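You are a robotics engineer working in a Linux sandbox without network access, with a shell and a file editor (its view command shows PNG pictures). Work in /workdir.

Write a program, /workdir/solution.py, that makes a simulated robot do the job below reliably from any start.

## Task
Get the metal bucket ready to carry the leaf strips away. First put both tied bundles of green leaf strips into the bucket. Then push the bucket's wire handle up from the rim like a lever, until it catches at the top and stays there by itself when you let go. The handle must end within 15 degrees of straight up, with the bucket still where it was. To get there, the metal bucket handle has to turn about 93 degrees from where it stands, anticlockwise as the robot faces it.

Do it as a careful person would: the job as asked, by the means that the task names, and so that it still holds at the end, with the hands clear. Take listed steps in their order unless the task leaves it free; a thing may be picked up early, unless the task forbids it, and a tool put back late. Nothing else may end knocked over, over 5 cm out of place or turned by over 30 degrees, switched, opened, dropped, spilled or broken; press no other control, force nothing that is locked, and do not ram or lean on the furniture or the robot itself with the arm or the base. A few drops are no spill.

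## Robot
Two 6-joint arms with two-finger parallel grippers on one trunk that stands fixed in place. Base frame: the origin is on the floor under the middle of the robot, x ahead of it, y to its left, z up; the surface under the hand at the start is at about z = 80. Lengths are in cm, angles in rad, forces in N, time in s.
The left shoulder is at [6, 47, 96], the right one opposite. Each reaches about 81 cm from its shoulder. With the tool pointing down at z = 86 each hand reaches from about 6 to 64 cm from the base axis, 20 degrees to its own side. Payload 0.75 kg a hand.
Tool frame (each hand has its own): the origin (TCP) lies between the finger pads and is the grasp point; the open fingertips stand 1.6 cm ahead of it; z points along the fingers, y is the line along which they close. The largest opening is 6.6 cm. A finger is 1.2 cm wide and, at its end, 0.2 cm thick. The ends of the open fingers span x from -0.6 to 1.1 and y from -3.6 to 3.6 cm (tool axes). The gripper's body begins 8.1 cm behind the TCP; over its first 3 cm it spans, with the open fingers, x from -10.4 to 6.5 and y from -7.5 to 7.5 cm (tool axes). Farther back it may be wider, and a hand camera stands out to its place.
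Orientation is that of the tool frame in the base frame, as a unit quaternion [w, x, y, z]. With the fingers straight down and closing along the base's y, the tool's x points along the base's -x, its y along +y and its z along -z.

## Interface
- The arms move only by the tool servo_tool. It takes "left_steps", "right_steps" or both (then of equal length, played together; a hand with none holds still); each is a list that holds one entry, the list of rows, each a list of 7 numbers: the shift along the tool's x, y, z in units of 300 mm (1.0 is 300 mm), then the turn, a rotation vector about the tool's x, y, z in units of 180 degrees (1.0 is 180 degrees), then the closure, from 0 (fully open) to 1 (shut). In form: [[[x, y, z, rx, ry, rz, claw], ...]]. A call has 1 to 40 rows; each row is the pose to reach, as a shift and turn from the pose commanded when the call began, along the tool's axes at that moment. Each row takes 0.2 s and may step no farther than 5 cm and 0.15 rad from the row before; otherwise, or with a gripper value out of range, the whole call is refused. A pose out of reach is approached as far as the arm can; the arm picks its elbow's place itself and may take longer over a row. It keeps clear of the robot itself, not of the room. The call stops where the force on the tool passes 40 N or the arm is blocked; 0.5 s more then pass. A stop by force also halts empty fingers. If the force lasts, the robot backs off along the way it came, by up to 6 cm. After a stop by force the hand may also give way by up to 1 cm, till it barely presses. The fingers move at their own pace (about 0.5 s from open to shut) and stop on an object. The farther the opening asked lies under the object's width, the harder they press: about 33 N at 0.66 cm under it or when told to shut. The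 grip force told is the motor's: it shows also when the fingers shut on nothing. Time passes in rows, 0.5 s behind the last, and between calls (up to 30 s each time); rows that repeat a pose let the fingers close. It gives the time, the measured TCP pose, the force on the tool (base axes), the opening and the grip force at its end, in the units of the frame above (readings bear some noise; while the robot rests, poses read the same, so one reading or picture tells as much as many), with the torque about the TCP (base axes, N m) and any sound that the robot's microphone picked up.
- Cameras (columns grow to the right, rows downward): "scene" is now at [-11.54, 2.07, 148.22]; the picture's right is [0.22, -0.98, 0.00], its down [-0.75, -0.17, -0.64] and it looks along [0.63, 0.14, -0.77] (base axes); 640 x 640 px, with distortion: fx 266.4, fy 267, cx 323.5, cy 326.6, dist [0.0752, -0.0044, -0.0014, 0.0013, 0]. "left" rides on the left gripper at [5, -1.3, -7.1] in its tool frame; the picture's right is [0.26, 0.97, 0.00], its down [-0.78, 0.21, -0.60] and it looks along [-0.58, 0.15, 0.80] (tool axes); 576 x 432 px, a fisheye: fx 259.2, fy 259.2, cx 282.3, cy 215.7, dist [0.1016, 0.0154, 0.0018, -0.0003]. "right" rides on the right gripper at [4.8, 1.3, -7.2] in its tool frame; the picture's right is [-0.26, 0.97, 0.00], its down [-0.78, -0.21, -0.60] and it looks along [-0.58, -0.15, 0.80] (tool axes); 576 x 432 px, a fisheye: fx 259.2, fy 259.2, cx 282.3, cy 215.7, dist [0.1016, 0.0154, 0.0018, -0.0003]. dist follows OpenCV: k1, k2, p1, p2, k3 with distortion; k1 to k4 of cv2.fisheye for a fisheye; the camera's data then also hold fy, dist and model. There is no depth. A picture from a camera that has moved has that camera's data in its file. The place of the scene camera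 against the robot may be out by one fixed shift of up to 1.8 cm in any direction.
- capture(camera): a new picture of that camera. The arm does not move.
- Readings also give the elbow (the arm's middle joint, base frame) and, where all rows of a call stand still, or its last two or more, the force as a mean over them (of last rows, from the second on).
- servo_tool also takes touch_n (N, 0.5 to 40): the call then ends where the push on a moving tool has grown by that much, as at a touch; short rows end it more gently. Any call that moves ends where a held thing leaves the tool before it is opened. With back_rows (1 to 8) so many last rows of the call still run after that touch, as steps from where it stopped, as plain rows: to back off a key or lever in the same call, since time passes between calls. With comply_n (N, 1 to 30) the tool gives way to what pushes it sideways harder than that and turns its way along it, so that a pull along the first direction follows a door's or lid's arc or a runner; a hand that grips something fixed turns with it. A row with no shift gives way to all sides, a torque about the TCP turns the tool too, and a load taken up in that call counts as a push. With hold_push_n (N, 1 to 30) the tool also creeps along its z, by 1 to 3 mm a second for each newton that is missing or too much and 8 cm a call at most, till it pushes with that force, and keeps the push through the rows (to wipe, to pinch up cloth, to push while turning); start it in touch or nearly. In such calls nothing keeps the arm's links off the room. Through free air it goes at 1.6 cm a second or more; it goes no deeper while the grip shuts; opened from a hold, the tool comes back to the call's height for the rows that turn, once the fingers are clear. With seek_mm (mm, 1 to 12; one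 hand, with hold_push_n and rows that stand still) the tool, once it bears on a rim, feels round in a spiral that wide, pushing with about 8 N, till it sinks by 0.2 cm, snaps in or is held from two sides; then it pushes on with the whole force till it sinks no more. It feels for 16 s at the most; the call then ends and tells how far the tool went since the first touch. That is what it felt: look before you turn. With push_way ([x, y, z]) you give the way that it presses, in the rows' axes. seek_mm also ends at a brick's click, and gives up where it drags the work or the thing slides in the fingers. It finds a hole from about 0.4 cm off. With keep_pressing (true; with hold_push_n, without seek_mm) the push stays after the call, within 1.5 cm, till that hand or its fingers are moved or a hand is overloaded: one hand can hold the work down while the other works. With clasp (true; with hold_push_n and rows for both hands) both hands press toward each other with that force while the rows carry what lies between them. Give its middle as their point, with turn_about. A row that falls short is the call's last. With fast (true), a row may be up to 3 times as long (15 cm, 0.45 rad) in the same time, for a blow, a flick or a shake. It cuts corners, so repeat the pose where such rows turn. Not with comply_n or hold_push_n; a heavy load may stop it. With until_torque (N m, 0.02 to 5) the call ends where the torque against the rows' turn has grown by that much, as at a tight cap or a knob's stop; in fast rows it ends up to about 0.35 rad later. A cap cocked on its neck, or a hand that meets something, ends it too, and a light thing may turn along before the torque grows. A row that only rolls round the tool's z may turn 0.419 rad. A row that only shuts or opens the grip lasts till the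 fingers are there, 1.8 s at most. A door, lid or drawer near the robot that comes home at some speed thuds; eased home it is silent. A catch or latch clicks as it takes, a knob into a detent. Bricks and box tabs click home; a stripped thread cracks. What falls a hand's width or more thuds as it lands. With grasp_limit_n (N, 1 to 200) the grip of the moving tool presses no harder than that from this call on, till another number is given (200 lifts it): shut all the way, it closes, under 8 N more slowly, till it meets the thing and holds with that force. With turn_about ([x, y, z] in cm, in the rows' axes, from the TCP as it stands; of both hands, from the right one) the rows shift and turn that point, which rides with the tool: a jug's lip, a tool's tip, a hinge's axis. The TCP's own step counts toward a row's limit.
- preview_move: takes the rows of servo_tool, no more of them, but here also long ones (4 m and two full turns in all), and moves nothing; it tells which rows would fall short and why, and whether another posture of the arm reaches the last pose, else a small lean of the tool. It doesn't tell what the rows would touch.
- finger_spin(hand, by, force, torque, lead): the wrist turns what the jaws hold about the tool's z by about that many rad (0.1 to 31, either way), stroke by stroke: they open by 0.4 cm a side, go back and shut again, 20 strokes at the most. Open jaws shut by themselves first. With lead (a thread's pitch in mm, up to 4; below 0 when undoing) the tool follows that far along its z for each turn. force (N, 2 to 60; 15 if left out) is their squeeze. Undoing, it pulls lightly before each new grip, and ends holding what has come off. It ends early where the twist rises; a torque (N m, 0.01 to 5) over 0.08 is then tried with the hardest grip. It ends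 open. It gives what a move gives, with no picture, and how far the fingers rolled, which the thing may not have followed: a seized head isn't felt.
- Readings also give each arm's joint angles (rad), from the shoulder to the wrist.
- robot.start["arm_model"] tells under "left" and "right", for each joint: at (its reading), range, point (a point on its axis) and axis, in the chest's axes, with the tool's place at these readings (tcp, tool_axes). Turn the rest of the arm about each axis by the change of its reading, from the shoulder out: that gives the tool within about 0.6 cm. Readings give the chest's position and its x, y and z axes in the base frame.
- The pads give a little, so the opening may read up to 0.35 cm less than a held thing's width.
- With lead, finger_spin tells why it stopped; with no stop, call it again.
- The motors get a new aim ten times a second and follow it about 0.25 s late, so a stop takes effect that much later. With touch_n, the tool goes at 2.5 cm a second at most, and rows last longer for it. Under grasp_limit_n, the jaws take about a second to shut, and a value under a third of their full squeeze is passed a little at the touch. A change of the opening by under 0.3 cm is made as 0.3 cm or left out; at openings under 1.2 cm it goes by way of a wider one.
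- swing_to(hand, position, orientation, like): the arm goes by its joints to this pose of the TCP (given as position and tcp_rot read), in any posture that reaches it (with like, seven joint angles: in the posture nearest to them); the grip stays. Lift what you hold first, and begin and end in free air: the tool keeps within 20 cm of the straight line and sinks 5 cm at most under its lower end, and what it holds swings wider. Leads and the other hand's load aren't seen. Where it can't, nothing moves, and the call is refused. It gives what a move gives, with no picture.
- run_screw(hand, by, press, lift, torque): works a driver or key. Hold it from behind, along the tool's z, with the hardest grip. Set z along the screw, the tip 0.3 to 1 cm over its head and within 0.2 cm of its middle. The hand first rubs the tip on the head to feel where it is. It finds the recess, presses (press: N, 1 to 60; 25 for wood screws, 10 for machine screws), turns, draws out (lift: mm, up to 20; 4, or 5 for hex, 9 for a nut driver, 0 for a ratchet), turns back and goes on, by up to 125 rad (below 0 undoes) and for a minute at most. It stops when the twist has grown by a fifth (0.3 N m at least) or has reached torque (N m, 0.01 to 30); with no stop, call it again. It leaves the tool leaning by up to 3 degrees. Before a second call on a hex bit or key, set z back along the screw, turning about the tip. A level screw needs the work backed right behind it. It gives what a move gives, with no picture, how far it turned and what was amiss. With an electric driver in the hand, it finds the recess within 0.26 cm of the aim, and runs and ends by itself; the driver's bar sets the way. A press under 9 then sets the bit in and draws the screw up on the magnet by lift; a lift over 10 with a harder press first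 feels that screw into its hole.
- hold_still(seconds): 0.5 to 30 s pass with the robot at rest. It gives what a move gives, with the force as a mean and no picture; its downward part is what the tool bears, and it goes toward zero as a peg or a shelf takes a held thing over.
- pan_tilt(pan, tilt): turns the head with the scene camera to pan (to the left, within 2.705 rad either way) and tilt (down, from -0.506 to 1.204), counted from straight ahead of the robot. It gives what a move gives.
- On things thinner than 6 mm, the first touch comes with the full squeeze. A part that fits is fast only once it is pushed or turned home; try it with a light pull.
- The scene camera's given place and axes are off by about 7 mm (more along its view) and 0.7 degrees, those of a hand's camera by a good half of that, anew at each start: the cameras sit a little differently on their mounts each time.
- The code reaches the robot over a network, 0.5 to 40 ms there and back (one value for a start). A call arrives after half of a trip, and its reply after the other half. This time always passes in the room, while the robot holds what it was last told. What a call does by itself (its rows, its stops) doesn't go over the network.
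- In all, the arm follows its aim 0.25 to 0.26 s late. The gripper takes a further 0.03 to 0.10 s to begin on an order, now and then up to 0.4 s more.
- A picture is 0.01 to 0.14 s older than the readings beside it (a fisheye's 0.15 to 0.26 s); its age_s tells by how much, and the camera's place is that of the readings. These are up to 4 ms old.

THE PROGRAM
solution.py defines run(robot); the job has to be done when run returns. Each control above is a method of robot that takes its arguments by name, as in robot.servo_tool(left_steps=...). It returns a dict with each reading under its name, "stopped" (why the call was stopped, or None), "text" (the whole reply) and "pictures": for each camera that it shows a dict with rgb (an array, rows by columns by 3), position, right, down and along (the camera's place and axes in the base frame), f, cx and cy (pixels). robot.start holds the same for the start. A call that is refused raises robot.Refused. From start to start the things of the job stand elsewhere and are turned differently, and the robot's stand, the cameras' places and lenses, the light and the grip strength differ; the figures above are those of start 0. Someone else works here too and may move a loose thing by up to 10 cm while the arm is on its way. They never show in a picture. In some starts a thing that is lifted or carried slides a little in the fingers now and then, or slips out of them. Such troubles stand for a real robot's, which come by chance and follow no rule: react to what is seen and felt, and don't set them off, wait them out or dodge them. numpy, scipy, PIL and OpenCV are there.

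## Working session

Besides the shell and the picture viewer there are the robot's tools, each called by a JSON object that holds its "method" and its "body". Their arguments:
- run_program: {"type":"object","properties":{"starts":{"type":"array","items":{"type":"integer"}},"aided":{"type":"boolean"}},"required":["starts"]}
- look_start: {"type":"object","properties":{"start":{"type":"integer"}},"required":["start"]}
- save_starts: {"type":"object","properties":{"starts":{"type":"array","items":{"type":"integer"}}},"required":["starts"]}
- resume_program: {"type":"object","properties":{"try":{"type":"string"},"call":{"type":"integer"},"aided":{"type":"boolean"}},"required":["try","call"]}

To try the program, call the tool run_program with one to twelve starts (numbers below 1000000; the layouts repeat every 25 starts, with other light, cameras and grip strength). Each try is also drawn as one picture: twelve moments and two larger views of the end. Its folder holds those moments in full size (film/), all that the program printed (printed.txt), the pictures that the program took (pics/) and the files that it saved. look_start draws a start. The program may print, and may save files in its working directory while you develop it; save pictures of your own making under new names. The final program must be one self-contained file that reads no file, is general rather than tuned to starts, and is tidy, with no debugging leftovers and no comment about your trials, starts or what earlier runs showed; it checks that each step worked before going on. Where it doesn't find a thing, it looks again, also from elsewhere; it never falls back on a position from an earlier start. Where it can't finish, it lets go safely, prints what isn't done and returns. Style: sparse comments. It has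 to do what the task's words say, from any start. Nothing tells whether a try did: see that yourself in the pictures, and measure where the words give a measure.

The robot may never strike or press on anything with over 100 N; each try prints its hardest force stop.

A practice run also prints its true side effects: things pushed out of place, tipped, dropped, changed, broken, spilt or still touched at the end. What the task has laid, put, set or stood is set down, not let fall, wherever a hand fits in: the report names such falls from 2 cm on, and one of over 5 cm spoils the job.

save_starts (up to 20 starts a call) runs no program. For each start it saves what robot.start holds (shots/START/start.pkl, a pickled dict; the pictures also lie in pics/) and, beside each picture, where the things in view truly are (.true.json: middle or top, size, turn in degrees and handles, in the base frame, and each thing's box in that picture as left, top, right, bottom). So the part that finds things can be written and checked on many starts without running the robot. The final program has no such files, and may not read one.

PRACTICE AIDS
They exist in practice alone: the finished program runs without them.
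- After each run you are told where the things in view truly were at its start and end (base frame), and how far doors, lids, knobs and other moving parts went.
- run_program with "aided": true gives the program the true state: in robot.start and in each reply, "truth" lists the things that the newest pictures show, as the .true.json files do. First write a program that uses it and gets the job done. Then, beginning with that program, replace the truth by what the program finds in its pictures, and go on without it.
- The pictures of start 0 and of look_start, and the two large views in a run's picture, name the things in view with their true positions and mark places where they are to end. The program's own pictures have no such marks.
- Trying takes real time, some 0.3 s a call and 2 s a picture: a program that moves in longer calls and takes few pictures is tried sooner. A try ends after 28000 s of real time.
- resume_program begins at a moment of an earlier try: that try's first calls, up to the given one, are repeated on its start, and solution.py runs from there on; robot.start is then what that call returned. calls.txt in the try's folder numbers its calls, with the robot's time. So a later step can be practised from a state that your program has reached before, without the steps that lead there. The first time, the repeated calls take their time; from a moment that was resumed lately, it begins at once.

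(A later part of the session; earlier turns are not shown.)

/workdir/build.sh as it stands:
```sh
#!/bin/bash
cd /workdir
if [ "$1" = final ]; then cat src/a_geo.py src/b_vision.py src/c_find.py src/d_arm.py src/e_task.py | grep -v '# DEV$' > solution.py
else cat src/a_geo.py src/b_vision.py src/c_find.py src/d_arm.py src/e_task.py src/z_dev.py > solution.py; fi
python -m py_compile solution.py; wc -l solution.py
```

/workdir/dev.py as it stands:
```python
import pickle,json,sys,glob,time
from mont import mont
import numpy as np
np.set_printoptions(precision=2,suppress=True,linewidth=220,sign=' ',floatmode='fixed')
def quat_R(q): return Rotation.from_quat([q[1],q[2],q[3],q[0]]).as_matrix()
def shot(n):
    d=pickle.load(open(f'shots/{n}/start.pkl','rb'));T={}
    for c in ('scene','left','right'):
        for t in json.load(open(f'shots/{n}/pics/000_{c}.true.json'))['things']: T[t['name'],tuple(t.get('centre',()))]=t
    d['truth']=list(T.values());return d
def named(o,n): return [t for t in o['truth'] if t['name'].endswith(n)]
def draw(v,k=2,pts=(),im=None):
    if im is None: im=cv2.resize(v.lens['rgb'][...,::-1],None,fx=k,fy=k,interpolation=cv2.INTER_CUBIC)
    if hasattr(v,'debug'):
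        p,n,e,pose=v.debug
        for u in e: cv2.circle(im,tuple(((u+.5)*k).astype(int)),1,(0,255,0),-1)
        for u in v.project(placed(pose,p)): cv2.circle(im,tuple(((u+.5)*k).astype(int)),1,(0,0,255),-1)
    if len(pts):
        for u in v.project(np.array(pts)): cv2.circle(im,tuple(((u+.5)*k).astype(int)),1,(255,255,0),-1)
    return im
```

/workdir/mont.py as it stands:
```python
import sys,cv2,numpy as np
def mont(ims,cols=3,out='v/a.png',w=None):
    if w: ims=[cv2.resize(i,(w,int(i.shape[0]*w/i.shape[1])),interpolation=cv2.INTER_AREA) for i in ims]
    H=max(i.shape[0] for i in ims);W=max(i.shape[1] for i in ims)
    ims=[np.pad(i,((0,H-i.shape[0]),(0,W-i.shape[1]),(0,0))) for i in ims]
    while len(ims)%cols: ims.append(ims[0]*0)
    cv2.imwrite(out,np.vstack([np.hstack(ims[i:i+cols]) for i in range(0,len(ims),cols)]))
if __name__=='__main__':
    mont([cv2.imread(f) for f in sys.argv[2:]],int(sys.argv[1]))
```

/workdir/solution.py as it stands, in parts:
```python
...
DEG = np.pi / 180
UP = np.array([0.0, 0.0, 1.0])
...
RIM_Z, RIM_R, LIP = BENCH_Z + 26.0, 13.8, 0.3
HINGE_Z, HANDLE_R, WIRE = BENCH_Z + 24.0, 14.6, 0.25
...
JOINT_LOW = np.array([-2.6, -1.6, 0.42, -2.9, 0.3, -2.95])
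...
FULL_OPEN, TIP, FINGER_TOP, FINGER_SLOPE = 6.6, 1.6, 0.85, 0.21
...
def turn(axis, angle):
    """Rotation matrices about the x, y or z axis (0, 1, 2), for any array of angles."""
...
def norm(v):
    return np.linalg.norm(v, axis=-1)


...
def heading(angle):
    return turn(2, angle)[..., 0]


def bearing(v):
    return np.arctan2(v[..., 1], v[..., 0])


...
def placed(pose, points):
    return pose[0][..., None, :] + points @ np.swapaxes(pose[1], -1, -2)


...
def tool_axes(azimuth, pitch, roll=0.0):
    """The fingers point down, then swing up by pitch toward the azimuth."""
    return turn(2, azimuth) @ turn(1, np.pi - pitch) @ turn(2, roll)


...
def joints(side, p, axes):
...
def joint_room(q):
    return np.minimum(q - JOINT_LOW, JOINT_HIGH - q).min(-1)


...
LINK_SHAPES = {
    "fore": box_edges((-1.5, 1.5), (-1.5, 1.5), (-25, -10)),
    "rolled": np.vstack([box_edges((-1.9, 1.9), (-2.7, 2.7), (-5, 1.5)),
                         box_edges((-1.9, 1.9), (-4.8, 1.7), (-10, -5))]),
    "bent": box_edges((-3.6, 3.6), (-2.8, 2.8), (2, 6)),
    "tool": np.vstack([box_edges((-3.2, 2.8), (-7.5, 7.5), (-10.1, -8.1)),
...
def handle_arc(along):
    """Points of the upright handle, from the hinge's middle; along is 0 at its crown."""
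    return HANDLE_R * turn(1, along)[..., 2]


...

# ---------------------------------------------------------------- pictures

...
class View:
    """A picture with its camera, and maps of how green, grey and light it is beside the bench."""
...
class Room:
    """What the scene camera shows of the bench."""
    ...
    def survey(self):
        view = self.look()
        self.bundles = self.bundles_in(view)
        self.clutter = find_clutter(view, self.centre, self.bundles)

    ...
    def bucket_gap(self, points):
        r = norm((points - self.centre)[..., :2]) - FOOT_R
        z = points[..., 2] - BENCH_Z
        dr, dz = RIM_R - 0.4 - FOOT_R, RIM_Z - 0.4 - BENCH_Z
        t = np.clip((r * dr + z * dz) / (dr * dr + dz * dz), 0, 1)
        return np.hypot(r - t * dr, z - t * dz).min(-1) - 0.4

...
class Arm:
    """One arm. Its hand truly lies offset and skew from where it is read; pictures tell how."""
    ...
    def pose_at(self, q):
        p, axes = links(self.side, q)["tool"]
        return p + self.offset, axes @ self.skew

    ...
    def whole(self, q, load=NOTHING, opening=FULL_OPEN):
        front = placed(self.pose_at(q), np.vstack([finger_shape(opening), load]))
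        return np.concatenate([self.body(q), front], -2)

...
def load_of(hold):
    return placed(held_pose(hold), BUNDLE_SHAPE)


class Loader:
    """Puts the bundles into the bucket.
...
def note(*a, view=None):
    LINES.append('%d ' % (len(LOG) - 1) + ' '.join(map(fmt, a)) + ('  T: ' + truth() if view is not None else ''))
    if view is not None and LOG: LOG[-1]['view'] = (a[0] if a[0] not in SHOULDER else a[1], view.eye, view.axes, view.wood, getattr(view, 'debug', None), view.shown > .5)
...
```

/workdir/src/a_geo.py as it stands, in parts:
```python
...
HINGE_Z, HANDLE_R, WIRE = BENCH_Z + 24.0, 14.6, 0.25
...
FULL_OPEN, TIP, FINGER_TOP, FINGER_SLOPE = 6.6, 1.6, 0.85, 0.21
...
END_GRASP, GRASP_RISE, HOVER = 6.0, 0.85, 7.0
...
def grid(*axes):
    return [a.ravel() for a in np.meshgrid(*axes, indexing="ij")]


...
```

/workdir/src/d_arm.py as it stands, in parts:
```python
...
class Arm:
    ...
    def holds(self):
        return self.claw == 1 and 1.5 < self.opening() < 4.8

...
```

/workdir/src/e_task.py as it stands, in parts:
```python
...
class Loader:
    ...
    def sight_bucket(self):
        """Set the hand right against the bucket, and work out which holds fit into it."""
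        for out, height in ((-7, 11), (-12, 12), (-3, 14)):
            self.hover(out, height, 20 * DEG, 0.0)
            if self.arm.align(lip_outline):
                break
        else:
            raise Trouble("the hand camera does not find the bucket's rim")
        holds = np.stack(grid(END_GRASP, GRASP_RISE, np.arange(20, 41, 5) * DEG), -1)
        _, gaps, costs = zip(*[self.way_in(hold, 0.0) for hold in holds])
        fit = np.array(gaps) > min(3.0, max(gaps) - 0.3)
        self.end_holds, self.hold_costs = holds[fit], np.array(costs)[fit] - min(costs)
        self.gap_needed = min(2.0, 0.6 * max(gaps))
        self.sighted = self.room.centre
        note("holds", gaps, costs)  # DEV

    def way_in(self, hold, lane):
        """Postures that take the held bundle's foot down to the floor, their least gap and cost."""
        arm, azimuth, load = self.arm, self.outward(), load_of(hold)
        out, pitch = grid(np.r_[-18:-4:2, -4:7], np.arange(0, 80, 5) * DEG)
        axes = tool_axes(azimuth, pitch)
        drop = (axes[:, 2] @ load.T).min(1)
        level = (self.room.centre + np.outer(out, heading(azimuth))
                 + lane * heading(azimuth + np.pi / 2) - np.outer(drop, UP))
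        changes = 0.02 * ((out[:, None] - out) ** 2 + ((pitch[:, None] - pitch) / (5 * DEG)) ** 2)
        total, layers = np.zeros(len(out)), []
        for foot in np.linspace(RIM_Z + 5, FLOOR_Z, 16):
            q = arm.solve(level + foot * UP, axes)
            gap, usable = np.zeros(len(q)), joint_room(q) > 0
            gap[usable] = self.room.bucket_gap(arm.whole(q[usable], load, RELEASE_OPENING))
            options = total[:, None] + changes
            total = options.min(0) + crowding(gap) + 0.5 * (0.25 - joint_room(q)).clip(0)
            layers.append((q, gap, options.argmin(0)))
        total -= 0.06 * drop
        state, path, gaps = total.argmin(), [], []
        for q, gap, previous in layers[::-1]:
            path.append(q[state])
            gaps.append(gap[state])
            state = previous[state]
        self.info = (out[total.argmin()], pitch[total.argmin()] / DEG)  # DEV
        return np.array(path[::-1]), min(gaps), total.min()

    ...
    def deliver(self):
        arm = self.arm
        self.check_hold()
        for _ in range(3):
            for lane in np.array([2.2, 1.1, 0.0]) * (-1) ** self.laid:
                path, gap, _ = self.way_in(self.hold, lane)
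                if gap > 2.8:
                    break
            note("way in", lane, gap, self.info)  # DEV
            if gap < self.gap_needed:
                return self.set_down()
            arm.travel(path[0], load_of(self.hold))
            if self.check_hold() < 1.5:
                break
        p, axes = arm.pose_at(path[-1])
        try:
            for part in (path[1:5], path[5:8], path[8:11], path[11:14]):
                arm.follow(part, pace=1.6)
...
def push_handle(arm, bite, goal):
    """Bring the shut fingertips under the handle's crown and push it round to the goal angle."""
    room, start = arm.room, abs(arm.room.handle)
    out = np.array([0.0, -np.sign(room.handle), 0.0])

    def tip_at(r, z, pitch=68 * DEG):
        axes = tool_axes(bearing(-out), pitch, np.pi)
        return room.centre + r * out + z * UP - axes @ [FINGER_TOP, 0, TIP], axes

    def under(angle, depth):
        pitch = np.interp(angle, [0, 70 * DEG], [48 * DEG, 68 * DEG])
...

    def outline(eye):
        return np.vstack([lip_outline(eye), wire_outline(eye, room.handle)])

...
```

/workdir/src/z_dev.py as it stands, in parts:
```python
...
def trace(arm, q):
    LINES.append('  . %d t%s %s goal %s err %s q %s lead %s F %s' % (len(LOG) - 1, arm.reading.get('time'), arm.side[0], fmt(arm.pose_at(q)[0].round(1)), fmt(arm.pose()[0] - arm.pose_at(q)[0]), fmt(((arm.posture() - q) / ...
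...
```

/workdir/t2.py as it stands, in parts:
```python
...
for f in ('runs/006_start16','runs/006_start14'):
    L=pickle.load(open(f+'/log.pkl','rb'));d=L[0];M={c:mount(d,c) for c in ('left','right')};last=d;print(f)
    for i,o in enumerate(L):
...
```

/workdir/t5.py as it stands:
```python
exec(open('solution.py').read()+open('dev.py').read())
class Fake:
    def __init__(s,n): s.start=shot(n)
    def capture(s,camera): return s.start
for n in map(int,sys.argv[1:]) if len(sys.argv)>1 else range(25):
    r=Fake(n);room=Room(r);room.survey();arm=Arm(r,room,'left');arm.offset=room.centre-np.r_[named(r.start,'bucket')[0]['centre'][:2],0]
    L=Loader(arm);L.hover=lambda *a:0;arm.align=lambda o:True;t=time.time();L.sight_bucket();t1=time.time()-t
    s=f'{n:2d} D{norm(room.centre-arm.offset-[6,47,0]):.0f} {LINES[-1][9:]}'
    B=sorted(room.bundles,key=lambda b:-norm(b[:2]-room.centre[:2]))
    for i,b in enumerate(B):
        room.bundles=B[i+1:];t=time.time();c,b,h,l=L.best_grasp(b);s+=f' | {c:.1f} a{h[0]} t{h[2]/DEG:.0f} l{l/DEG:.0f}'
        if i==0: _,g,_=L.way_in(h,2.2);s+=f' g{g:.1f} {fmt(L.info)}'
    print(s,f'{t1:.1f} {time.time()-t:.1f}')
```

```bash
cd /workdir && python - <<'E'
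s=open('src/e_task.py').read()
s=s.replace('''    def way_in(self, hold, lane):''','''    def way_in(self, hold):''')
s=s.replace('''        axes = tool_axes(azimuth, pitch)
        drop = (axes[:, 2] @ load.T).min(1)
        level = (self.room.centre + np.outer(out, heading(azimuth))
                 + lane * heading(azimuth + np.pi / 2) - np.outer(drop, UP))
''','''        # Leaning about the gripper's body keeps it central and sets the two feet side by side.
        lean = 7 * DEG * (-1) ** self.laid
        axes = turn(2, azimuth) @ turn(0, lean) @ tool_axes(0.0, pitch)
        drop = (axes[:, 2] @ load.T).min(1)
        level = self.room.centre + np.c_[out, 9 * lean * np.cos(pitch), -drop] @ turn(2, -azimuth)
        within = norm((placed((level, axes), load) - self.room.centre)[..., :2]).max(1) < RIM_R
''')
s=s.replace("np.zeros(len(q)), joint_room(q) > 0\n","np.zeros(len(q)), (joint_room(q) > 0) & (within | (foot > RIM_Z + 2))\n")
s=s.replace("self.way_in(hold, 0.0)","self.way_in(hold)")
s=s.replace('''            for lane in np.array([2.2, 1.1, 0.0]) * (-1) ** self.laid:
                path, gap, _ = self.way_in(self.hold, lane)
                if gap > 2.8:
                    break
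            note("way in", lane, gap, self.info)  # DEV
''','''            path, gap, _ = self.way_in(self.hold)
            note("way in", gap, self.info)  # DEV
''')
s=s.replace("np.r_[-18:-4:2, -4:7], np.arange(0, 80, 5) * DEG","np.r_[-10:-1, -1:6.1:0.5], np.r_[10:60:2.5, 60:80:5] * DEG")
open('src/e_task.py','w').write(s)
E
./build.sh; sed -i 's/L.way_in(h,2.2)/L.way_in(h)/' t5.py; python t5.py 0 4 12 14 16
cat > t6.py <<'E'
exec(open('solution.py').read()+open('dev.py').read())
for side,sg in (('right',1),('left',-1)):
 for c in [(36,3),(36,-2),(36,-7),(41,-12),(46,3),(46,-7),(46,-2)]:
    out=np.array([0,-sg,0.]);C=np.r_[c,0]
    def tip_at(r, z, pitch=68 * DEG):
        axes = tool_axes(bearing(-out), pitch, np.pi)
        return C + r * out + z * UP - axes @ [FINGER_TOP, 0, TIP], axes
    Q=np.array([joints(side,*p) for p in (tip_at(19.8,110),tip_at(17,100.5),tip_at(13.8,106),tip_at(-2,117,48*DEG),tip_at(8,122,48*DEG))])
    print(side,c,joint_room(Q),np.degrees(Q[[0,3]]).round().astype(int).tolist())
E
python t6.py
```

```text
1049 solution.py
 0 D57 [2.83,3.2,3.64,3.96,4.09] [1.73,1.52,1.38,1.32,1.3] | 0.1 a6.0 t30 l0 g3.6 [4.0,27.5] | 1.8 a6.0 t25 l0 1.1 0.1
 4 D64 [1.8,2.19,2.58,2.96,3.01] [2.91,2.4,2.13,2.02,2.01] | 0.3 a6.0 t35 l5 g3.0 [1.5,27.5] | 0.2 a6.0 t35 l0 0.8 0.1
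12 D63 [2.04,2.27,2.63,3.08,3.25] [2.5,2.21,1.94,1.81,1.76] | 1.1 a6.0 t35 l-15 g3.1 [2.0,27.5] | 0.6 a6.0 t35 l-5 0.9 0.1
14 D69 [0.72,0.71,0.92,0.94,1.0] [8.82,8.49,7.57,7.48,7.45] | 1.7 a6.0 t20 l0 g0.7 [1.5,35.0] | 0.3 a6.0 t35 l0 0.7 0.1
16 D53 [3.1,3.52,3.89,4.05,4.09] [1.61,1.42,1.32,1.28,1.28] | 0.6 a6.0 t20 l-5 g3.1 [4.5,27.5] | 2.2 a6.0 t20 l15 1.2 0.1
right (36, 3) [ 0.87  0.73  0.69  0.36  0.56] [[18, -6, 113, 73, 67, 79], [50, 25, 45, 30, 72, 140]]
right (36, -2) [ 0.81  0.67  0.80  0.62  0.71] [[9, -8, 116, 71, 75, 76], [45, 15, 60, 34, 70, 133]]
right (36, -7) [ 0.66  0.64  0.75  0.73  0.65] [[0, -8, 116, 69, 84, 73], [40, 8, 71, 37, 70, 127]]
right (41, -12) [ 0.53  0.71  0.73  0.76  0.52] [[-8, 1, 105, 67, 91, 72], [30, 10, 68, 41, 77, 120]]
right (46, 3) [ 0.86  0.83  0.81 -0.22 -0.22] [[14, 12, 91, 71, 72, 83], [42, 46, 11, 34, 87, 141]]
right (46, -7) [ 0.64  0.80  0.81  0.26  0.30] [[0, 10, 94, 69, 85, 77], [32, 29, 39, 39, 83, 128]]
right (46, -2) [ 0.75  0.86  0.91 -0.22  0.05] [[7, 10, 94, 70, 79, 80], [37, 44, 11, 36, 91, 139]]
left (36, 3) [ 0.78  0.66  0.79  0.64  0.70] [[-7, -8, 116, -71, 77, -76], [-44, 14, 63, -34, 70, -132]]
left (36, -2) [ 0.86  0.72  0.71  0.43  0.60] [[-16, -6, 114, -73, 69, -79], [-49, 23, 49, -31, 71, -139]]
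left (36, -7) [ 0.77  0.65  0.60 -0.14  0.38] [[-25, -3, 110, -74, 61, -82], [-53, 41, 16, -27, 82, -149]]
left (41, -12) [ 0.73  0.62  0.59 -0.22 -0.22] [[-28, 9, 95, -73, 59, -86], [-52, 47, 11, -28, 82, -148]]
left (46, 3) [ 0.73  0.87  0.89 -0.22  0.12] [[-6, 10, 94, -70, 80, -79], [-36, 44, 11, -37, 91, -139]]
left (46, -7) [ 0.88  0.76  0.74 -0.22 -0.22] [[-19, 14, 88, -71, 68, -85], [-45, 47, 11, -32, 85, -143]]
left (46, -2) [ 0.84  0.84  0.83 -0.22 -0.22] [[-13, 11, 92, -71, 74, -82], [-41, 45, 11, -34, 88, -141]]
```

```bash
cd /workdir && cat > t7.py <<'E'
exec(open('solution.py').read()+open('dev.py').read())
print(sorted({tuple(named(shot(n),'bucket')[0]['centre'][:2]) for n in range(25)}))
class Fake:
    def __init__(s,n): s.start=shot(n)
    def capture(s,camera): return s.start
r=Fake(14);room=Room(r);room.survey();arm=Arm(r,room,'left');room.centre=np.array([41,-12,0.]);L=Loader(arm)
names=sum([[k]*len(s) for k,s in LINK_SHAPES.items()],[])+['fing']*32+['load']*99
for low in (.42,.33):
 JOINT_LOW[2]=low
 for laid in (0,1):
  L.laid=laid
  for h in ([6,.85,35*DEG],[6.6,.85,40*DEG]):
    h=np.array(h);P,g,c=L.way_in(h);W=arm.whole(P,load_of(h),5.4);G=room.bucket_gap(W[:,:,None])
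    print(low,laid,h,round(c,1),L.info,G.min(1)[[0,4,8,11,13,14,15]],{n:round(float(G[-1][np.array(names[:G.shape[1]])==n].min()),1) for n in dict.fromkeys(names)})
print(np.degrees(P[:,1:3]).T.round(), arm.pose_at(P)[0].T.round())
for sw in (0,10,15,20,25):
  for top in (48,55,62):
    o=[]
    for c in [(36,3),(36,-2),(36,-7),(41,3),(41,-12),(46,3),(46,-2)]:
        C=np.r_[c,0];Q=[]
        for a,pt in [(105,68),(90,68),(70,68),(45,top+(68-top)*.64),(20,top+(68-top)*.28),(-5,top)]:
            R=tool_axes((90-sw)*DEG,pt*DEG,np.pi);Q.append(joints('right',C+HINGE_Z*UP+turn(0,a*DEG)@handle_arc(-sw*DEG)-R@[1.5,0,TIP-(2 if a<70 else -1)],R))
        o.append(joint_room(np.array(Q)).min())
    print(sw,top,np.array(o))
E
python t7.py
```

```text
[(36.0, -2.0), (36.0, 3.0), (41.0, -12.0), (41.0, -7.0), (41.0, -2.0), (46.0, -2.0), (46.0, 3.0)]
0.42 0 [ 6.00  0.85  0.61] 7.5 (np.float64(-0.5), np.float64(29.999999999999996)) [ 9.00  7.07  4.93  3.75  2.50  1.73  0.94] {'fore': 7.0, 'rolled': 2.7, 'bent': 0.9, 'tool': 1.3, 'fing': 3.6, 'load': 1.8}
0.42 0 [ 6.60  0.85  0.70] 6.0 (np.float64(1.0), np.float64(35.0)) [ 9.98  7.84  4.47  3.38  2.69  1.88  1.44] {'fore': 6.9, 'rolled': 2.8, 'bent': 1.4, 'tool': 2.1, 'fing': 4.4, 'load': 4.3}
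0.42 1 [ 6.00  0.85  0.61] 7.5 (np.float64(-0.5), np.float64(29.999999999999996)) [ 9.00  7.07  4.93  3.75  2.50  1.73  0.94] {'fore': 7.0, 'rolled': 2.7, 'bent': 0.9, 'tool': 1.3, 'fing': 3.6, 'load': 1.8}
0.42 1 [ 6.60  0.85  0.70] 6.0 (np.float64(1.0), np.float64(35.0)) [ 9.98  7.84  4.47  3.38  2.69  1.88  1.44] {'fore': 6.9, 'rolled': 2.8, 'bent': 1.4, 'tool': 2.1, 'fing': 4.4, 'load': 4.3}
0.33 0 [ 6.00  0.85  0.61] 6.1 (np.float64(3.0), np.float64(40.0)) [ 9.00  6.71  4.93  3.75  2.63  1.96  1.20] {'fore': 5.8, 'rolled': 1.3, 'bent': 1.2, 'tool': 2.9, 'fing': 5.1, 'load': 5.1}
0.33 0 [ 6.60  0.85  0.70] 5.4 (np.float64(1.0), np.float64(35.0)) [ 9.98  8.08  4.72  3.38  2.97  2.16  1.44] {'fore': 6.9, 'rolled': 2.8, 'bent': 1.4, 'tool': 2.1, 'fing': 4.4, 'load': 4.3}
0.33 1 [ 6.00  0.85  0.61] 6.1 (np.float64(3.0), np.float64(40.0)) [ 9.00  6.71  4.93  3.75  2.63  1.96  1.20] {'fore': 5.8, 'rolled': 1.3, 'bent': 1.2, 'tool': 2.9, 'fing': 5.1, 'load': 5.1}
0.33 1 [ 6.60  0.85  0.70] 5.4 (np.float64(1.0), np.float64(35.0)) [ 9.98  8.08  4.72  3.38  2.97  2.16  1.44] {'fore': 6.9, 'rolled': 2.8, 'bent': 1.4, 'tool': 2.1, 'fing': 4.4, 'load': 4.3}
[[ 28.00  31.00  28.00  30.00  34.00  35.00  38.00  40.00  42.00  45.00  46.00  50.00  52.00  56.00  58.00  57.00]
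 [ 38.00  34.00  43.00  40.00  35.00  37.00  35.00  36.00  36.00  32.00  33.00  30.00  29.00  21.00  20.00  25.00]] [[ 39.00  39.00  39.00  39.00  39.00  40.00  40.00  41.00  41.00  41.00  41.00  42.00  42.00  42.00  41.00  41.00]
 [-10.00 -10.00 -10.00 -10.00 -11.00 -11.00 -12.00 -13.00 -14.00 -14.00 -14.00 -15.00 -15.00 -15.00 -14.00 -13.00]
 [125.00 123.00 121.00 119.00 117.00 115.00 113.00 111.00 109.00 107.00 105.00 103.00 101.00  99.00  97.00  95.00]]
0 48 [ 0.45  0.62  0.64 -0.13  0.67 -0.13 -0.13]
0 55 [ 0.62  0.68  0.64  0.34  0.67 -0.13  0.27]
0 62 [ 0.64  0.66  0.64  0.55  0.67  0.07  0.49]
10 48 [ 0.29  0.39  0.43  0.34  0.58 -0.13  0.47]
10 55 [ 0.39  0.48  0.43  0.45  0.58  0.38  0.60]
10 62 [ 0.38  0.42  0.43  0.47  0.58  0.55  0.61]
15 48 [ 0.15  0.25  0.34  0.23  0.48  0.27  0.39]
15 55 [ 0.23  0.35  0.34  0.33  0.48  0.38  0.51]
15 62 [ 0.23  0.31  0.34  0.33  0.48  0.41  0.48]
20 48 [-0.01  0.08  0.18  0.09  0.38  0.16  0.28]
20 55 [ 0.03  0.15  0.26  0.17  0.38  0.25  0.38]
20 62 [ 0.08  0.19  0.24  0.18  0.38  0.27  0.36]
25 48 [-0.19 -0.12 -0.01 -0.06  0.27  0.03  0.14]
25 55 [-0.19 -0.09  0.04 -0.03  0.29  0.09  0.22]
25 62 [-0.19 -0.05  0.13  0.03  0.27  0.13  0.22]
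```

```bash
cd /workdir && python - <<'E'
s=open('src/e_task.py').read()
a=s.index('    room, start = arm.room, abs(');b=s.index('    def outline(eye):')
s=s[:a]+'''    room, start, side = arm.room, abs(arm.room.handle), np.sign(arm.room.handle)
    short_of_crown = 10 * DEG
    out = heading(-side * (np.pi / 2 + short_of_crown))

    def tip_at(r, z):
        axes = tool_axes(bearing(-out), 68 * DEG, np.pi)
        return room.centre + r * out + z * UP - axes @ [FINGER_TOP, 0, TIP], axes

    def under(angle, depth):
        axes = tool_axes(bearing(-out), np.interp(angle / DEG, [0, 70], [55, 68]) * DEG, np.pi)
        wire = room.centre + HINGE_Z * UP + turn(0, side * angle) @ handle_arc(-short_of_crown)
        return wire - axes @ [FINGER_TOP + WIRE + FINGER_SLOPE * depth, 0, TIP - depth], axes

'''+s[b:]
s=s.replace('''        holds = np.stack(grid(END_GRASP, GRASP_RISE, np.arange(20, 41, 5) * DEG), -1)
        _, gaps, costs = zip(*[self.way_in(hold) for hold in holds])
        fit = np.array(gaps) > min(3.0, max(gaps) - 0.3)
        self.end_holds, self.hold_costs = holds[fit], np.array(costs)[fit] - min(costs)
''','''        holds = np.stack(grid(END_GRASP, GRASP_RISE, np.arange(20, 41, 5) * DEG), -1)
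        holds[-1, 0] += 0.5
        _, gaps, costs = zip(*[self.way_in(hold) for hold in holds])
        costs = costs + 0.6 * (holds[:, 0] - END_GRASP) - min(costs)
        self.end_holds, self.hold_costs = holds[costs < 0.7], costs[costs < 0.7]
''')
s=s.replace("0.6 * max(gaps)","0.5 * max(gaps)")
open('src/e_task.py','w').write(s)
E
./build.sh
```

```text
1051 solution.py
```

{"method": "run_program", "body": {"starts": [0], "aided": true}}

```text
start 0: the program ran to its end; ended at 176 s after 100 calls; force stops 0; side effects: bench bundle was dropped, not set down; fresh strip bundle was let fall 9 cm into its place; picture: runs/007_start0/film.png
truly, at the start (base frame, cm): fresh strip bundle middle [31.1, 37.6, 81.3], turned -129.0 degrees; metal bucket middle [36.0, -2.0, 93.0], turned 0.0 degrees; fresh strip bundle middle [35.6, 23.3, 81.3], turned 173.0 degrees; metal bucket handle middle [36.0, -11.3, 103.5], turned to 93.0 degrees (shut 93.0, open -93.0); leaf trimming middle [54.0, -48.5, 80.2], turned 25.0 degrees; part of a fresh leaf strip middle [52.2, -32.3, 80.4], turned to -3.8 degrees (shut 0.0, open 45.0); cabbage seedling middle [58.8, 37.8, 86.5], turned 0.0 degrees; part of a fresh leaf strip middle [52.1, -30.9, 80.2], turned to -3.8 degrees (shut 0.0, open 45.0)
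truly, at the end (base frame, cm): fresh strip bundle middle [41.6, -7.6, 88.4], turned -142.0 degrees; metal bucket middle [36.1, -1.6, 93.0], turned 0.0 degrees; fresh strip bundle middle [35.1, -0.6, 81.7], turned -38.0 degrees; metal bucket handle middle [36.1, -1.1, 113.3], turned to -3.1 degrees (shut 93.0, open -93.0); leaf trimming middle [54.0, -48.5, 80.2], turned 25.0 degrees; part of a fresh leaf strip middle [52.2, -32.3, 80.4], turned to -3.8 degrees (shut 0.0, open 45.0); part of a fresh leaf strip middle [52.1, -30.9, 80.2], turned to -3.8 degrees (shut 0.0, open 45.0)
truly, parts that move: metal bucket handle turns from 93 (shut) to -93 (open) degrees: 93 at the start, -3.1 to 93 on the way, -3.1 at the end; part of a fresh leaf strip turns from 0 (shut) to 45 (open) degrees: -3.8 at the start, -3.8 to -3.8 on the way, -3.8 at the end; part of a fresh leaf strip turns from 0 (shut) to 45 (open) degrees: -3.8 at the start, -3.8 to -3.8 on the way, -3.8 at the end; left bench drawer slides from 0 (shut) to 320 (open) mm: 0 at the start, 0 to 0 on the way, 0 at the end; part of a fresh leaf strip turns from 0 (shut) to 45 (open) degrees: 3.8 at the start, 3.8 to 3.8 on the way, 3.8 at the end; part of a fresh leaf strip turns from 0 (shut) to 45 (open) degrees: 3.7 at the start, 3.7 to 3.7 on the way, 3.7 at the end; part of a fresh leaf strip turns from 0 (shut) to 45 (open) degrees: 3.2 at the start, 3.2 to 3.2 on the way, 3.2 at the end; part of a fresh leaf strip turns from 0 (shut) to 45 (open) degrees: -0 at the start, -0 to -0 on the way, -0 at the end
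True
```

```bash
cd /workdir && cut -c1-250 runs/007_start0/trace.txt | sed 's/K\[36.0,-2.0,93.0,0.0,0.0,80.0\] //; s/ H93.0//; s/ F \[.*//'
```

```text
0 left mount [-0.14,0.24,-0.89] 0.86
0 right mount [-0.14,0.04,0.49] 1.0
1 scene [35.47,-2.56,1.56] [0.85,0.94]
1 bundles [30.5,37.0,52.5] [35.0,22.5,-7.5]
1 left travel 1.0 lack 0.0 gap 9.68
  . 2 t6.4 l goal [31.9,3.5,117.0] err [0.12,-0.03,-0.37] q [-0.2,1.1,-1.3,0.6,1.2,0.1] lead [-1.4,0.2]
3 left align [-0.58,-0.53,0.48] [-1.16,0.45,-0.34] 0.83  T: b[31.1,37.6,81.3,-129.0,0.0,80.0] b[35.6,23.3,81.3,173.0,0.0,80.0]
3 holds [2.88,3.25,3.69,4.02,4.15] [0.4,0.2,0.06,0.0,0.3]
3 grasp 0.12 [30.5,37.0] 52.5 6.0 30.0 0.0
3 left travel 120.0 lack 0.0 gap 5.16
  . 4 t14.2 l goal [34.2,41.8,89.2] err [0.44,-0.19,0.64] q [-0.3,-1.2,-0.3,-0.3,-0.4,-0.1] lead [-1.4,-0.6]
5 measure [30.1,37.21] [51.63,0.18,-0.2] -0.18 0.94  T: b[31.1,37.6,81.3,-129.0,0.0,80.0] b[35.6,23.3,81.3,173.0,0.0,80.0]
  . 6 t16.0 l goal [33.8,41.9,85.6] err [0.03,0.01,0.06] q [0.1,-0.3,0.2,-0.2,-0.3,-0.3] lead [-1.4,0.2]
7 measure [30.13,37.02] [52.15,0.03,-0.1] -0.17 0.72  T: b[31.1,37.6,81.3,-129.0,0.0,80.0] b[35.6,23.3,81.3,173.0,0.0,80.0]
  . 8 t17.9 l goal [33.8,41.8,82.1] err [-0.01,0.1,0.08] q [0.1,-0.3,0.2,0.1,-0.2,-0.1] lead [-1.4,0.4]
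9 measure [30.21,36.95] [52.36,0.05,-0.09] -0.21 0.71  T: b[31.1,37.6,81.3,-129.0,0.0,80.0] b[35.6,23.3,81.3,173.0,0.0,80.0]
  . 11 t22.7 l goal [33.8,41.8,89.1] err [-0.66,0.0,-0.31] q [0.1,-0.1,1.2,0.1,-0.2,0.1] lead [-1.4,0.7]
12 hold [6.08,0.93,30.0] [6.12,1.09,33.33] 0.33 3.28  T: b[30.3,37.6,87.3,-127.0,9.0,84.7] b[35.6,23.3,81.3,173.0,0.0,80.0]
12 way in 3.75 [4.0,27.5]
12 left travel 120.0 lack 0.0 gap 5.45
  . 13 t31.8 l goal [37.3,-4.4,125.3] err [0.11,-0.42,-1.26] q [-0.1,1.2,-0.3,0.0,0.8,0.5] lead [-1.3,0.7]
14 hold [6.08,0.93,30.0] [7.88,0.98,28.67] 0.0 3.35  T: b[42.5,-9.8,119.7,-50.0,152.0,114.8] b[35.6,23.3,81.3,173.0,0.0,80.0]
  . 15 t33.9 l goal [37.4,-4.3,117.2] err [0.18,-0.28,-0.76] q [-0.2,0.6,0.5,0.7,-0.8,-0.5] lead [-1.3,-0.1]
16 hold [6.08,0.93,30.0] [8.0,1.15,32.44] 0.0 3.35  T: b[42.5,-8.8,111.0,-47.0,144.0,105.2] b[35.6,23.3,81.3,173.0,0.0,80.0]
  . 17 t36.4 l goal [37.7,-4.7,110.9] err [-0.03,-0.0,0.56] q [-0.1,-0.2,-0.6,0.1,0.3,0.0] lead [-1.3,-0.5]
18 hold [6.08,0.93,30.0] [7.86,0.96,30.07] 0.0 3.28  T: b[42.4,-10.4,108.4,-56.0,165.0,105.0] b[35.6,23.3,81.3,173.0,0.0,80.0]
  . 19 t38.6 l goal [38.1,-5.1,104.4] err [0.12,0.24,0.59] q [0.3,-0.6,0.1,-0.2,0.1,-0.0] lead [-1.2,-0.5]
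20 hold [6.08,0.93,30.0] [6.59,0.99,30.9] 0.0 3.28  T: b[42.3,-10.5,106.3,-60.0,157.0,101.9] b[35.6,23.3,81.3,173.0,0.0,80.0]
  . 21 t40.8 l goal [38.4,-5.5,97.9] err [0.13,0.06,0.08] q [0.2,0.0,-0.2,-0.1,0.1,0.4] lead [-1.2,-0.0]
22 hold [6.08,0.93,30.0] [5.3,0.94,30.86] 0.0 3.28  T: b[41.0,-9.2,102.3,-66.0,127.0,94.9] b[35.6,23.3,81.3,173.0,0.0,80.0]
  . 23 t42.1 l goal [38.4,-5.5,97.4] err [0.05,0.35,-0.66] q [0.1,0.2,0.7,0.3,0.1,-0.1] lead [-1.2,-0.0]
  . 24 t43.2 l goal [38.4,-5.5,96.8] err [0.14,0.06,-0.39] q [0.1,0.4,-0.1,0.2,0.0,0.1] lead [-1.2,-0.0]
  . 25 t44.4 l goal [38.4,-5.5,96.2] err [0.1,0.0,0.15] q [-0.0,0.3,-0.9,0.3,0.9,-0.1] lead [-1.2,-0.0]
  . 26 t45.5 l goal [38.4,-5.5,95.6] err [0.05,0.05,0.12] q [-0.0,0.1,-0.4,0.2,0.5,-0.1] lead [-1.2,-0.0]
  . 27 t46.7 l goal [38.4,-5.5,95.0] err [-0.0,0.03,-0.21] q [-0.1,0.2,0.1,0.3,-0.0,-0.1] lead [-1.2,-0.0]
  . 28 t47.8 l goal [38.4,-5.5,94.4] err [-0.02,-0.03,-0.18] q [-0.1,0.3,-0.1,0.2,0.1,-0.1] lead [-1.2,-0.0]
  . 29 t48.9 l goal [38.4,-5.5,93.8] err [-0.01,0.02,-0.14] q [-0.0,0.1,-0.0,0.2,0.1,0.2] lead [-1.2,-0.0]
  . 30 t50.1 l goal [38.4,-5.5,93.2] err [0.01,0.02,-0.27] q [0.0,0.3,-0.2,-0.1,0.2,0.5] lead [-1.2,-0.0]
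  . 31 t51.2 l goal [38.4,-5.5,92.6] err [-0.0,0.06,-0.25] q [0.0,0.3,-0.3,-0.0,0.4,0.0] lead [-1.2,-0.0]
32 touch [-0.0,0.06,-1.26]  T: b[40.4,-8.4,97.2,-70.0,118.0,89.4] b[35.6,23.3,81.3,173.0,0.0,80.0]
34 released  T: b[41.5,-8.0,88.4,-57.0,106.0,80.4] b[35.6,23.3,81.3,173.0,0.0,80.0]
  . 35 t57.2 l goal [37.3,-4.4,125.3] err [0.11,-0.53,-2.01] q [-0.3,1.3,0.7,0.4,0.7,0.1] lead [-1.2,-0.0]
35 left travel 1.0 lack 0.0 gap 13.22
  . 36 t63.2 l goal [29.4,46.5,116.2] err [0.08,-0.12,0.12] q [0.1,-0.4,0.1,-0.5,-0.7,-0.1] lead [-1.2,-0.8]
37 scene [35.38,-2.56,1.61] [0.74,0.94]
37 bundles [35.0,22.5,-7.5]
37 grasp 0.95 [35.0,22.5] 172.5 6.0 20.0 0.0
37 left travel 1.0 lack 0.0 gap 5.12
  . 38 t71.7 l goal [29.1,23.3,89.1] err [0.14,-0.12,0.63] q [0.0,-1.1,0.1,0.3,-0.3,-1.0] lead [-0.8,-0.8]
39 measure [35.45,22.92] [172.7,0.06,0.12] -0.15 0.91  T: b[41.5,-8.0,88.4,-57.0,106.0,80.4] b[35.6,23.3,81.3,173.0,0.0,80.0]
  . 40 t73.5 l goal [29.5,23.7,85.6] err [0.13,0.11,0.29] q [0.1,-0.5,0.1,0.5,0.3,-0.9] lead [-0.8,-0.0]
41 measure [35.53,22.99] [173.52,0.05,0.12] -0.13 0.74  T: b[41.5,-8.0,88.4,-57.0,106.0,80.4] b[35.6,23.3,81.3,173.0,0.0,80.0]
  . 42 t75.3 l goal [29.6,23.7,82.1] err [0.08,-0.12,0.09] q [0.1,-0.0,-0.2,-0.6,-0.1,0.8] lead [-0.8,0.4]
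43 measure [35.68,22.89] [174.2,0.01,0.02] -0.09 0.69  T: b[41.5,-8.0,88.4,-57.0,106.0,80.4] b[35.6,23.3,81.3,173.0,0.0,80.0]
  . 45 t79.8 l goal [29.7,23.6,89.1] err [-0.07,0.28,-0.46] q [0.1,0.6,0.3,0.3,0.0,0.5] lead [-0.8,0.4]
46 hold [6.07,0.94,20.0] [6.03,0.96,20.11] 0.71 3.31  T: b[41.5,-8.0,88.4,-57.0,106.0,80.4] b[35.6,23.6,87.8,173.0,1.0,86.4]
46 way in 3.32 [4.5,30.0]
46 left travel 400.0 lack 0.0 gap 4.82
  . 47 t89.9 l goal [36.7,-5.8,125.3] err [-0.25,-0.4,-0.64] q [-0.4,0.6,-0.1,0.1,0.4,0.4] lead [-1.3,0.4]
48 hold [6.03,0.96,20.11] [6.21,1.17,24.95] 0.7 3.28  T: b[41.5,-8.0,88.4,-57.0,106.0,80.4] b[36.1,-5.6,118.8,-19.0,82.0,110.5]
  . 49 t92.1 l goal [36.6,-5.9,116.9] err [0.04,-0.33,-0.87] q [-0.3,0.9,-0.2,0.6,0.2,-0.1] lead [-1.3,-0.0]
50 hold [6.21,1.17,24.95] [6.22,1.24,25.75] 0.64 3.28  T: b[41.5,-8.0,88.4,-57.0,106.0,80.4] b[35.8,-4.8,110.2,-38.0,72.0,102.0]
  . 51 t94.0 l goal [36.8,-6.4,110.5] err [-0.03,0.16,0.53] q [-0.0,-0.5,-0.0,0.3,0.1,-0.5] lead [-1.3,-0.8]
52 hold [6.22,1.24,25.75] [6.21,1.22,25.18] 0.61 3.28  T: b[41.5,-8.0,88.4,-57.0,106.0,80.4] b[35.7,-4.5,105.3,-40.0,69.0,97.3]
  . 53 t96.2 l goal [36.7,-6.4,103.8] err [0.08,0.05,0.05] q [0.2,0.1,-0.2,-0.4,0.2,0.5] lead [-1.3,-0.4]
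54 hold [6.21,1.22,25.18] [6.21,1.19,25.02] 0.38 3.28  T: b[41.5,-8.0,88.4,-57.0,106.0,80.4] b[35.5,-4.0,98.4,-46.0,61.0,90.6]
  . 55 t98.4 l goal [36.7,-6.4,97.4] err [0.09,0.21,0.05] q [0.1,-0.4,0.5,0.2,-0.2,-0.2] lead [-1.3,-0.4]
56 hold [6.21,1.22,25.18] [6.22,0.88,17.97] 0.0 3.28  T: b[41.5,-8.0,88.4,-57.0,106.0,80.4] b[35.3,-3.7,92.2,-46.0,58.0,84.5]
  . 57 t100.0 l goal [36.9,-6.9,96.9] err [0.11,0.01,-0.1] q [0.1,0.1,-0.1,0.1,-0.1,-0.3] lead [-1.3,-0.1]
  . 58 t101.1 l goal [36.9,-6.9,96.3] err [0.0,-0.03,-0.05] q [0.0,0.3,-0.5,-0.1,0.5,-0.2] lead [-1.3,-0.1]
  . 59 t102.3 l goal [36.9,-6.9,95.7] err [0.0,-0.06,0.34] q [0.1,0.1,-0.9,-0.3,1.0,0.3] lead [-1.3,-0.1]
  . 60 t103.4 l goal [36.9,-6.9,95.1] err [0.02,-0.04,0.02] q [0.0,0.3,-0.7,-0.1,0.7,-0.2] lead [-1.3,-0.1]
  . 61 t104.5 l goal [36.9,-6.9,94.5] err [0.09,-0.03,0.34] q [0.0,0.1,-0.8,0.1,0.8,0.1] lead [-1.3,-0.1]
  . 62 t105.7 l goal [36.9,-6.9,93.9] err [0.02,-0.03,-0.02] q [-0.0,0.2,-0.4,0.1,0.3,0.0] lead [-1.3,-0.1]
  . 63 t106.8 l goal [36.9,-6.9,93.3] err [0.08,-0.1,-0.0] q [-0.0,0.4,-0.8,0.1,0.5,-0.1] lead [-1.3,-0.1]
  . 64 t107.9 l goal [36.9,-6.9,92.7] err [0.07,-0.1,0.1] q [-0.0,0.2,-0.5,0.1,0.2,0.0] lead [-1.3,-0.1]
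  . 65 t109.1 l goal [36.9,-6.9,92.1] err [0.07,-0.14,0.42] q [-0.0,-0.1,-0.5,0.0,0.2,-0.1] lead [-1.3,-0.1]
  . 66 t110.2 l goal [36.9,-6.9,91.5] err [0.08,-0.12,0.43] q [-0.0,-0.2,-0.4,0.0,0.1,-0.2] lead [-1.3,-0.1]
67 touch [0.08,-0.12,-1.74]  T: b[41.5,-8.0,88.4,-57.0,106.0,80.4] b[35.2,-3.8,87.3,-50.0,47.0,80.4]
69 released  T: b[41.0,-7.7,88.5,140.0,87.0,80.4] b[34.8,-1.1,81.7,-39.0,0.0,80.4]
  . 70 t116.0 l goal [36.7,-5.8,125.3] err [-0.09,-0.39,-0.53] q [-0.2,0.5,0.1,-0.3,-0.2,0.3] lead [-1.3,-0.1]
70 left travel 1.0 lack 0.0 gap 14.34
  . 71 t122.2 l goal [29.4,46.5,116.2] err [-0.18,-0.12,0.32] q [0.0,-0.8,0.0,-0.4,-0.3,0.2] lead [-1.3,-0.5]
72 scene [35.41,-2.55,1.56] [0.75,0.93]
72 bundles
72 left travel 1.0 lack 0.0 gap 6.21
  . 74 t132.4 l goal [35.4,-2.6,114.0] err [0.05,0.22,0.5] q [-0.1,-0.7,0.5,0.7,-0.4,-0.1] lead [-0.7,-0.5]
75 inside 1.25 0.72  T: b[41.4,-8.0,88.4,-102.0,90.0,80.4] b[34.8,-1.1,81.7,-39.0,0.0,80.4]
75 left travel 1.0 lack 0.0 gap 6.45
  . 77 t141.9 l goal [29.4,46.5,116.2] err [0.18,-0.14,-0.04] q [0.1,0.3,-0.2,-0.6,-0.1,-0.2] lead [-0.7,0.1]
78 scene [35.4,-2.55,1.59] [0.75,0.94]
78 handle [0.07,65.0,16.0,0.21,0.0]
78 right travel 1.0 lack 0.0 gap 7.43
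  . 79 t147.6 r goal [31.6,-23.8,109.8] err [-0.23,-0.19,0.05] q [-0.2,-0.5,0.0,-0.8,0.4,-0.4] lead [-1.4,0.2]
80 right align [-0.48,-0.65,-0.57] [-2.52,2.66,0.49] 0.7  T: b[41.4,-8.0,88.4,-102.0,90.0,80.4] b[34.8,-1.1,81.7,-39.0,0.0,80.4]
  . 81 t150.0 r goal [32.1,-21.2,100.3] err [-0.03,-0.04,0.06] q [0.2,-0.5,-0.0,-0.5,-0.6,0.7] lead [-1.0,0.2]
  . 82 t151.9 r goal [32.7,-17.9,100.3] err [-0.09,-0.14,-0.35] q [-0.1,0.2,0.4,0.1,-0.0,-0.0] lead [-1.0,0.6]
  . 83 t153.1 r goal [32.7,-17.9,100.3] err [-0.14,-0.07,-0.26] q [0.1,-0.0,0.3,-0.4,-0.3,-0.6] lead [-1.0,0.5]
84 tip 100.5  T: b[41.4,-8.0,88.4,99.0,90.0,80.4] b[34.8,-1.1,81.7,-39.0,0.0,80.4]
  . 85 t154.7 r goal [32.7,-17.9,102.3] err [-0.04,0.04,-0.07] q [0.1,0.1,-0.0,-0.0,0.1,0.1] lead [-0.9,0.5]
86 tip 102.5  T: b[41.5,-7.8,88.4,141.0,90.0,80.4] K[36.1,-1.8,93.0,0.0,0.0,80.0] b[35.0,-0.8,81.7,-39.0,0.0,80.4]
  . 87 t156.3 r goal [32.7,-17.9,104.0] err [-0.09,0.05,-0.2] q [0.1,0.2,0.1,-0.0,0.1,-0.1] lead [-1.0,0.5]
88 tip 104.2  T: b[41.5,-7.8,88.4,134.0,90.0,80.4] K[36.1,-1.8,93.0,0.0,0.0,80.0] b[35.0,-0.8,81.7,-39.0,0.0,80.4] H87.3
  . 89 t158.1 r goal [32.7,-17.9,106.3] err [-0.05,-0.07,-0.01] q [-0.0,-0.2,0.0,-0.5,-0.0,0.6] lead [-1.2,0.5]
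90 tip 106.5  T: b[41.6,-7.6,88.4,50.0,90.0,80.4] K[36.1,-1.6,93.0,0.0,0.0,80.0] b[35.0,-0.6,81.7,-38.0,0.0,80.4] H78.7
  . 91 t159.7 r goal [32.8,-17.4,107.4] err [0.05,-0.02,0.03] q [-0.1,0.1,0.0,0.3,0.2,-0.5] lead [-1.1,0.5]
92 tip  T: b[41.6,-7.6,88.4,84.0,90.0,80.4] K[36.1,-1.6,93.0,0.0,0.0,80.0] b[35.0,-0.6,81.7,-38.0,0.0,80.4] H73.1
  . 93 t164.9 r goal [32.8,-5.1,116.8] err [0.08,0.15,-0.43] q [0.2,0.3,0.4,-0.2,-0.7,0.2] lead [-1.2,0.5]
94 arc  T: b[41.6,-7.6,88.4,161.0,90.0,80.4] K[36.1,-1.6,93.0,0.0,0.0,80.0] b[35.1,-0.6,81.7,-38.0,0.0,80.4] H6.1
  . 95 t166.9 r goal [32.8,-3.1,116.9] err [0.06,0.01,-0.1] q [-0.1,0.4,-0.6,-0.2,0.9,-0.1] lead [-1.2,0.2]
96 top  T: b[41.6,-7.6,88.4,157.0,90.0,80.4] K[36.1,-1.6,93.0,0.0,0.0,80.0] b[35.1,-0.6,81.7,-38.0,0.0,80.4] H-3.0
  . 97 t168.7 r goal [32.2,-6.6,118.0] err [-0.03,0.33,-0.37] q [0.5,0.5,-0.0,-0.4,-0.4,0.7] lead [-1.2,-0.1]
  . 98 t170.4 r goal [31.0,-13.4,121.5] err [-0.17,0.05,0.19] q [0.2,-0.2,-0.1,0.0,-0.0,-0.2] lead [-1.5,-0.1]
98 right travel 1.0 lack 0.0 gap 9.54
  . 99 t175.6 r goal [29.5,-47.6,115.2] err [-0.19,0.14,0.13] q [-0.4,-0.8,0.4,1.0,-0.4,-0.2] lead [-1.4,-0.1]
100 scene [35.58,-2.16,1.55] [0.72,0.94]
100 handle [0.23,-3.0,0.0]
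100 PRINT True
```

View /workdir/runs/007_start0/film.png

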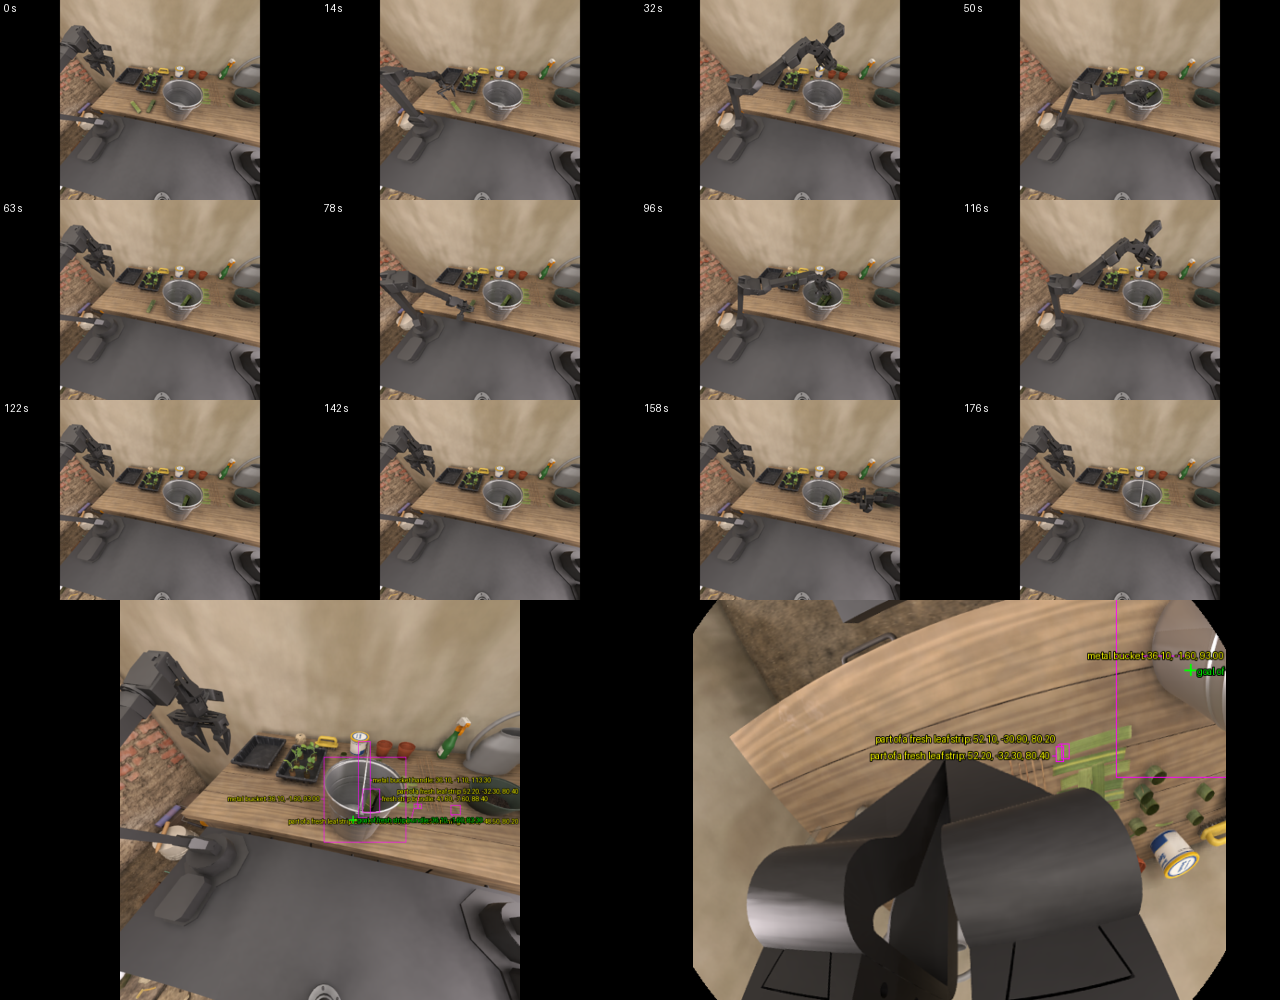

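```bash
cd /workdir && cat > show.py <<'E'
exec(open('solution.py').read()+open('dev.py').read())
L=pickle.load(open(glob.glob('runs/'+sys.argv[1]+'*')[0]+'/log.pkl','rb'));ims=[]
for i in map(int,sys.argv[2:]):
    o=L[i];pic=list(o['pictures'].values())[0];v=View(pic,(0,0));tag=''
    if 'view' in o:
        tag,v.eye,v.axes,w,dbg,sh=o['view']
        if dbg: v.debug=dbg
    im=draw(v,1);cv2.putText(im,f'{i} {tag}',(5,20),0,.7,(0,255,255),2);ims.append(im)
mont(ims,3 if len(ims)>4 else 2)
E
python show.py 007 9 12 14 18 32 46 56 67 75; grep -n "" runs/007_start0/calls.txt | sed -n 8,16p | cut -c1-200
```

```text
8:8 17.9 s servo_tool
9:9 17.9 s capture
10:10 20.7 s servo_tool
11:11 22.7 s servo_tool
12:12 22.8 s capture
13:13 31.8 s servo_tool
14:14 31.8 s capture
15:15 33.9 s servo_tool
16:16 34.0 s capture
```

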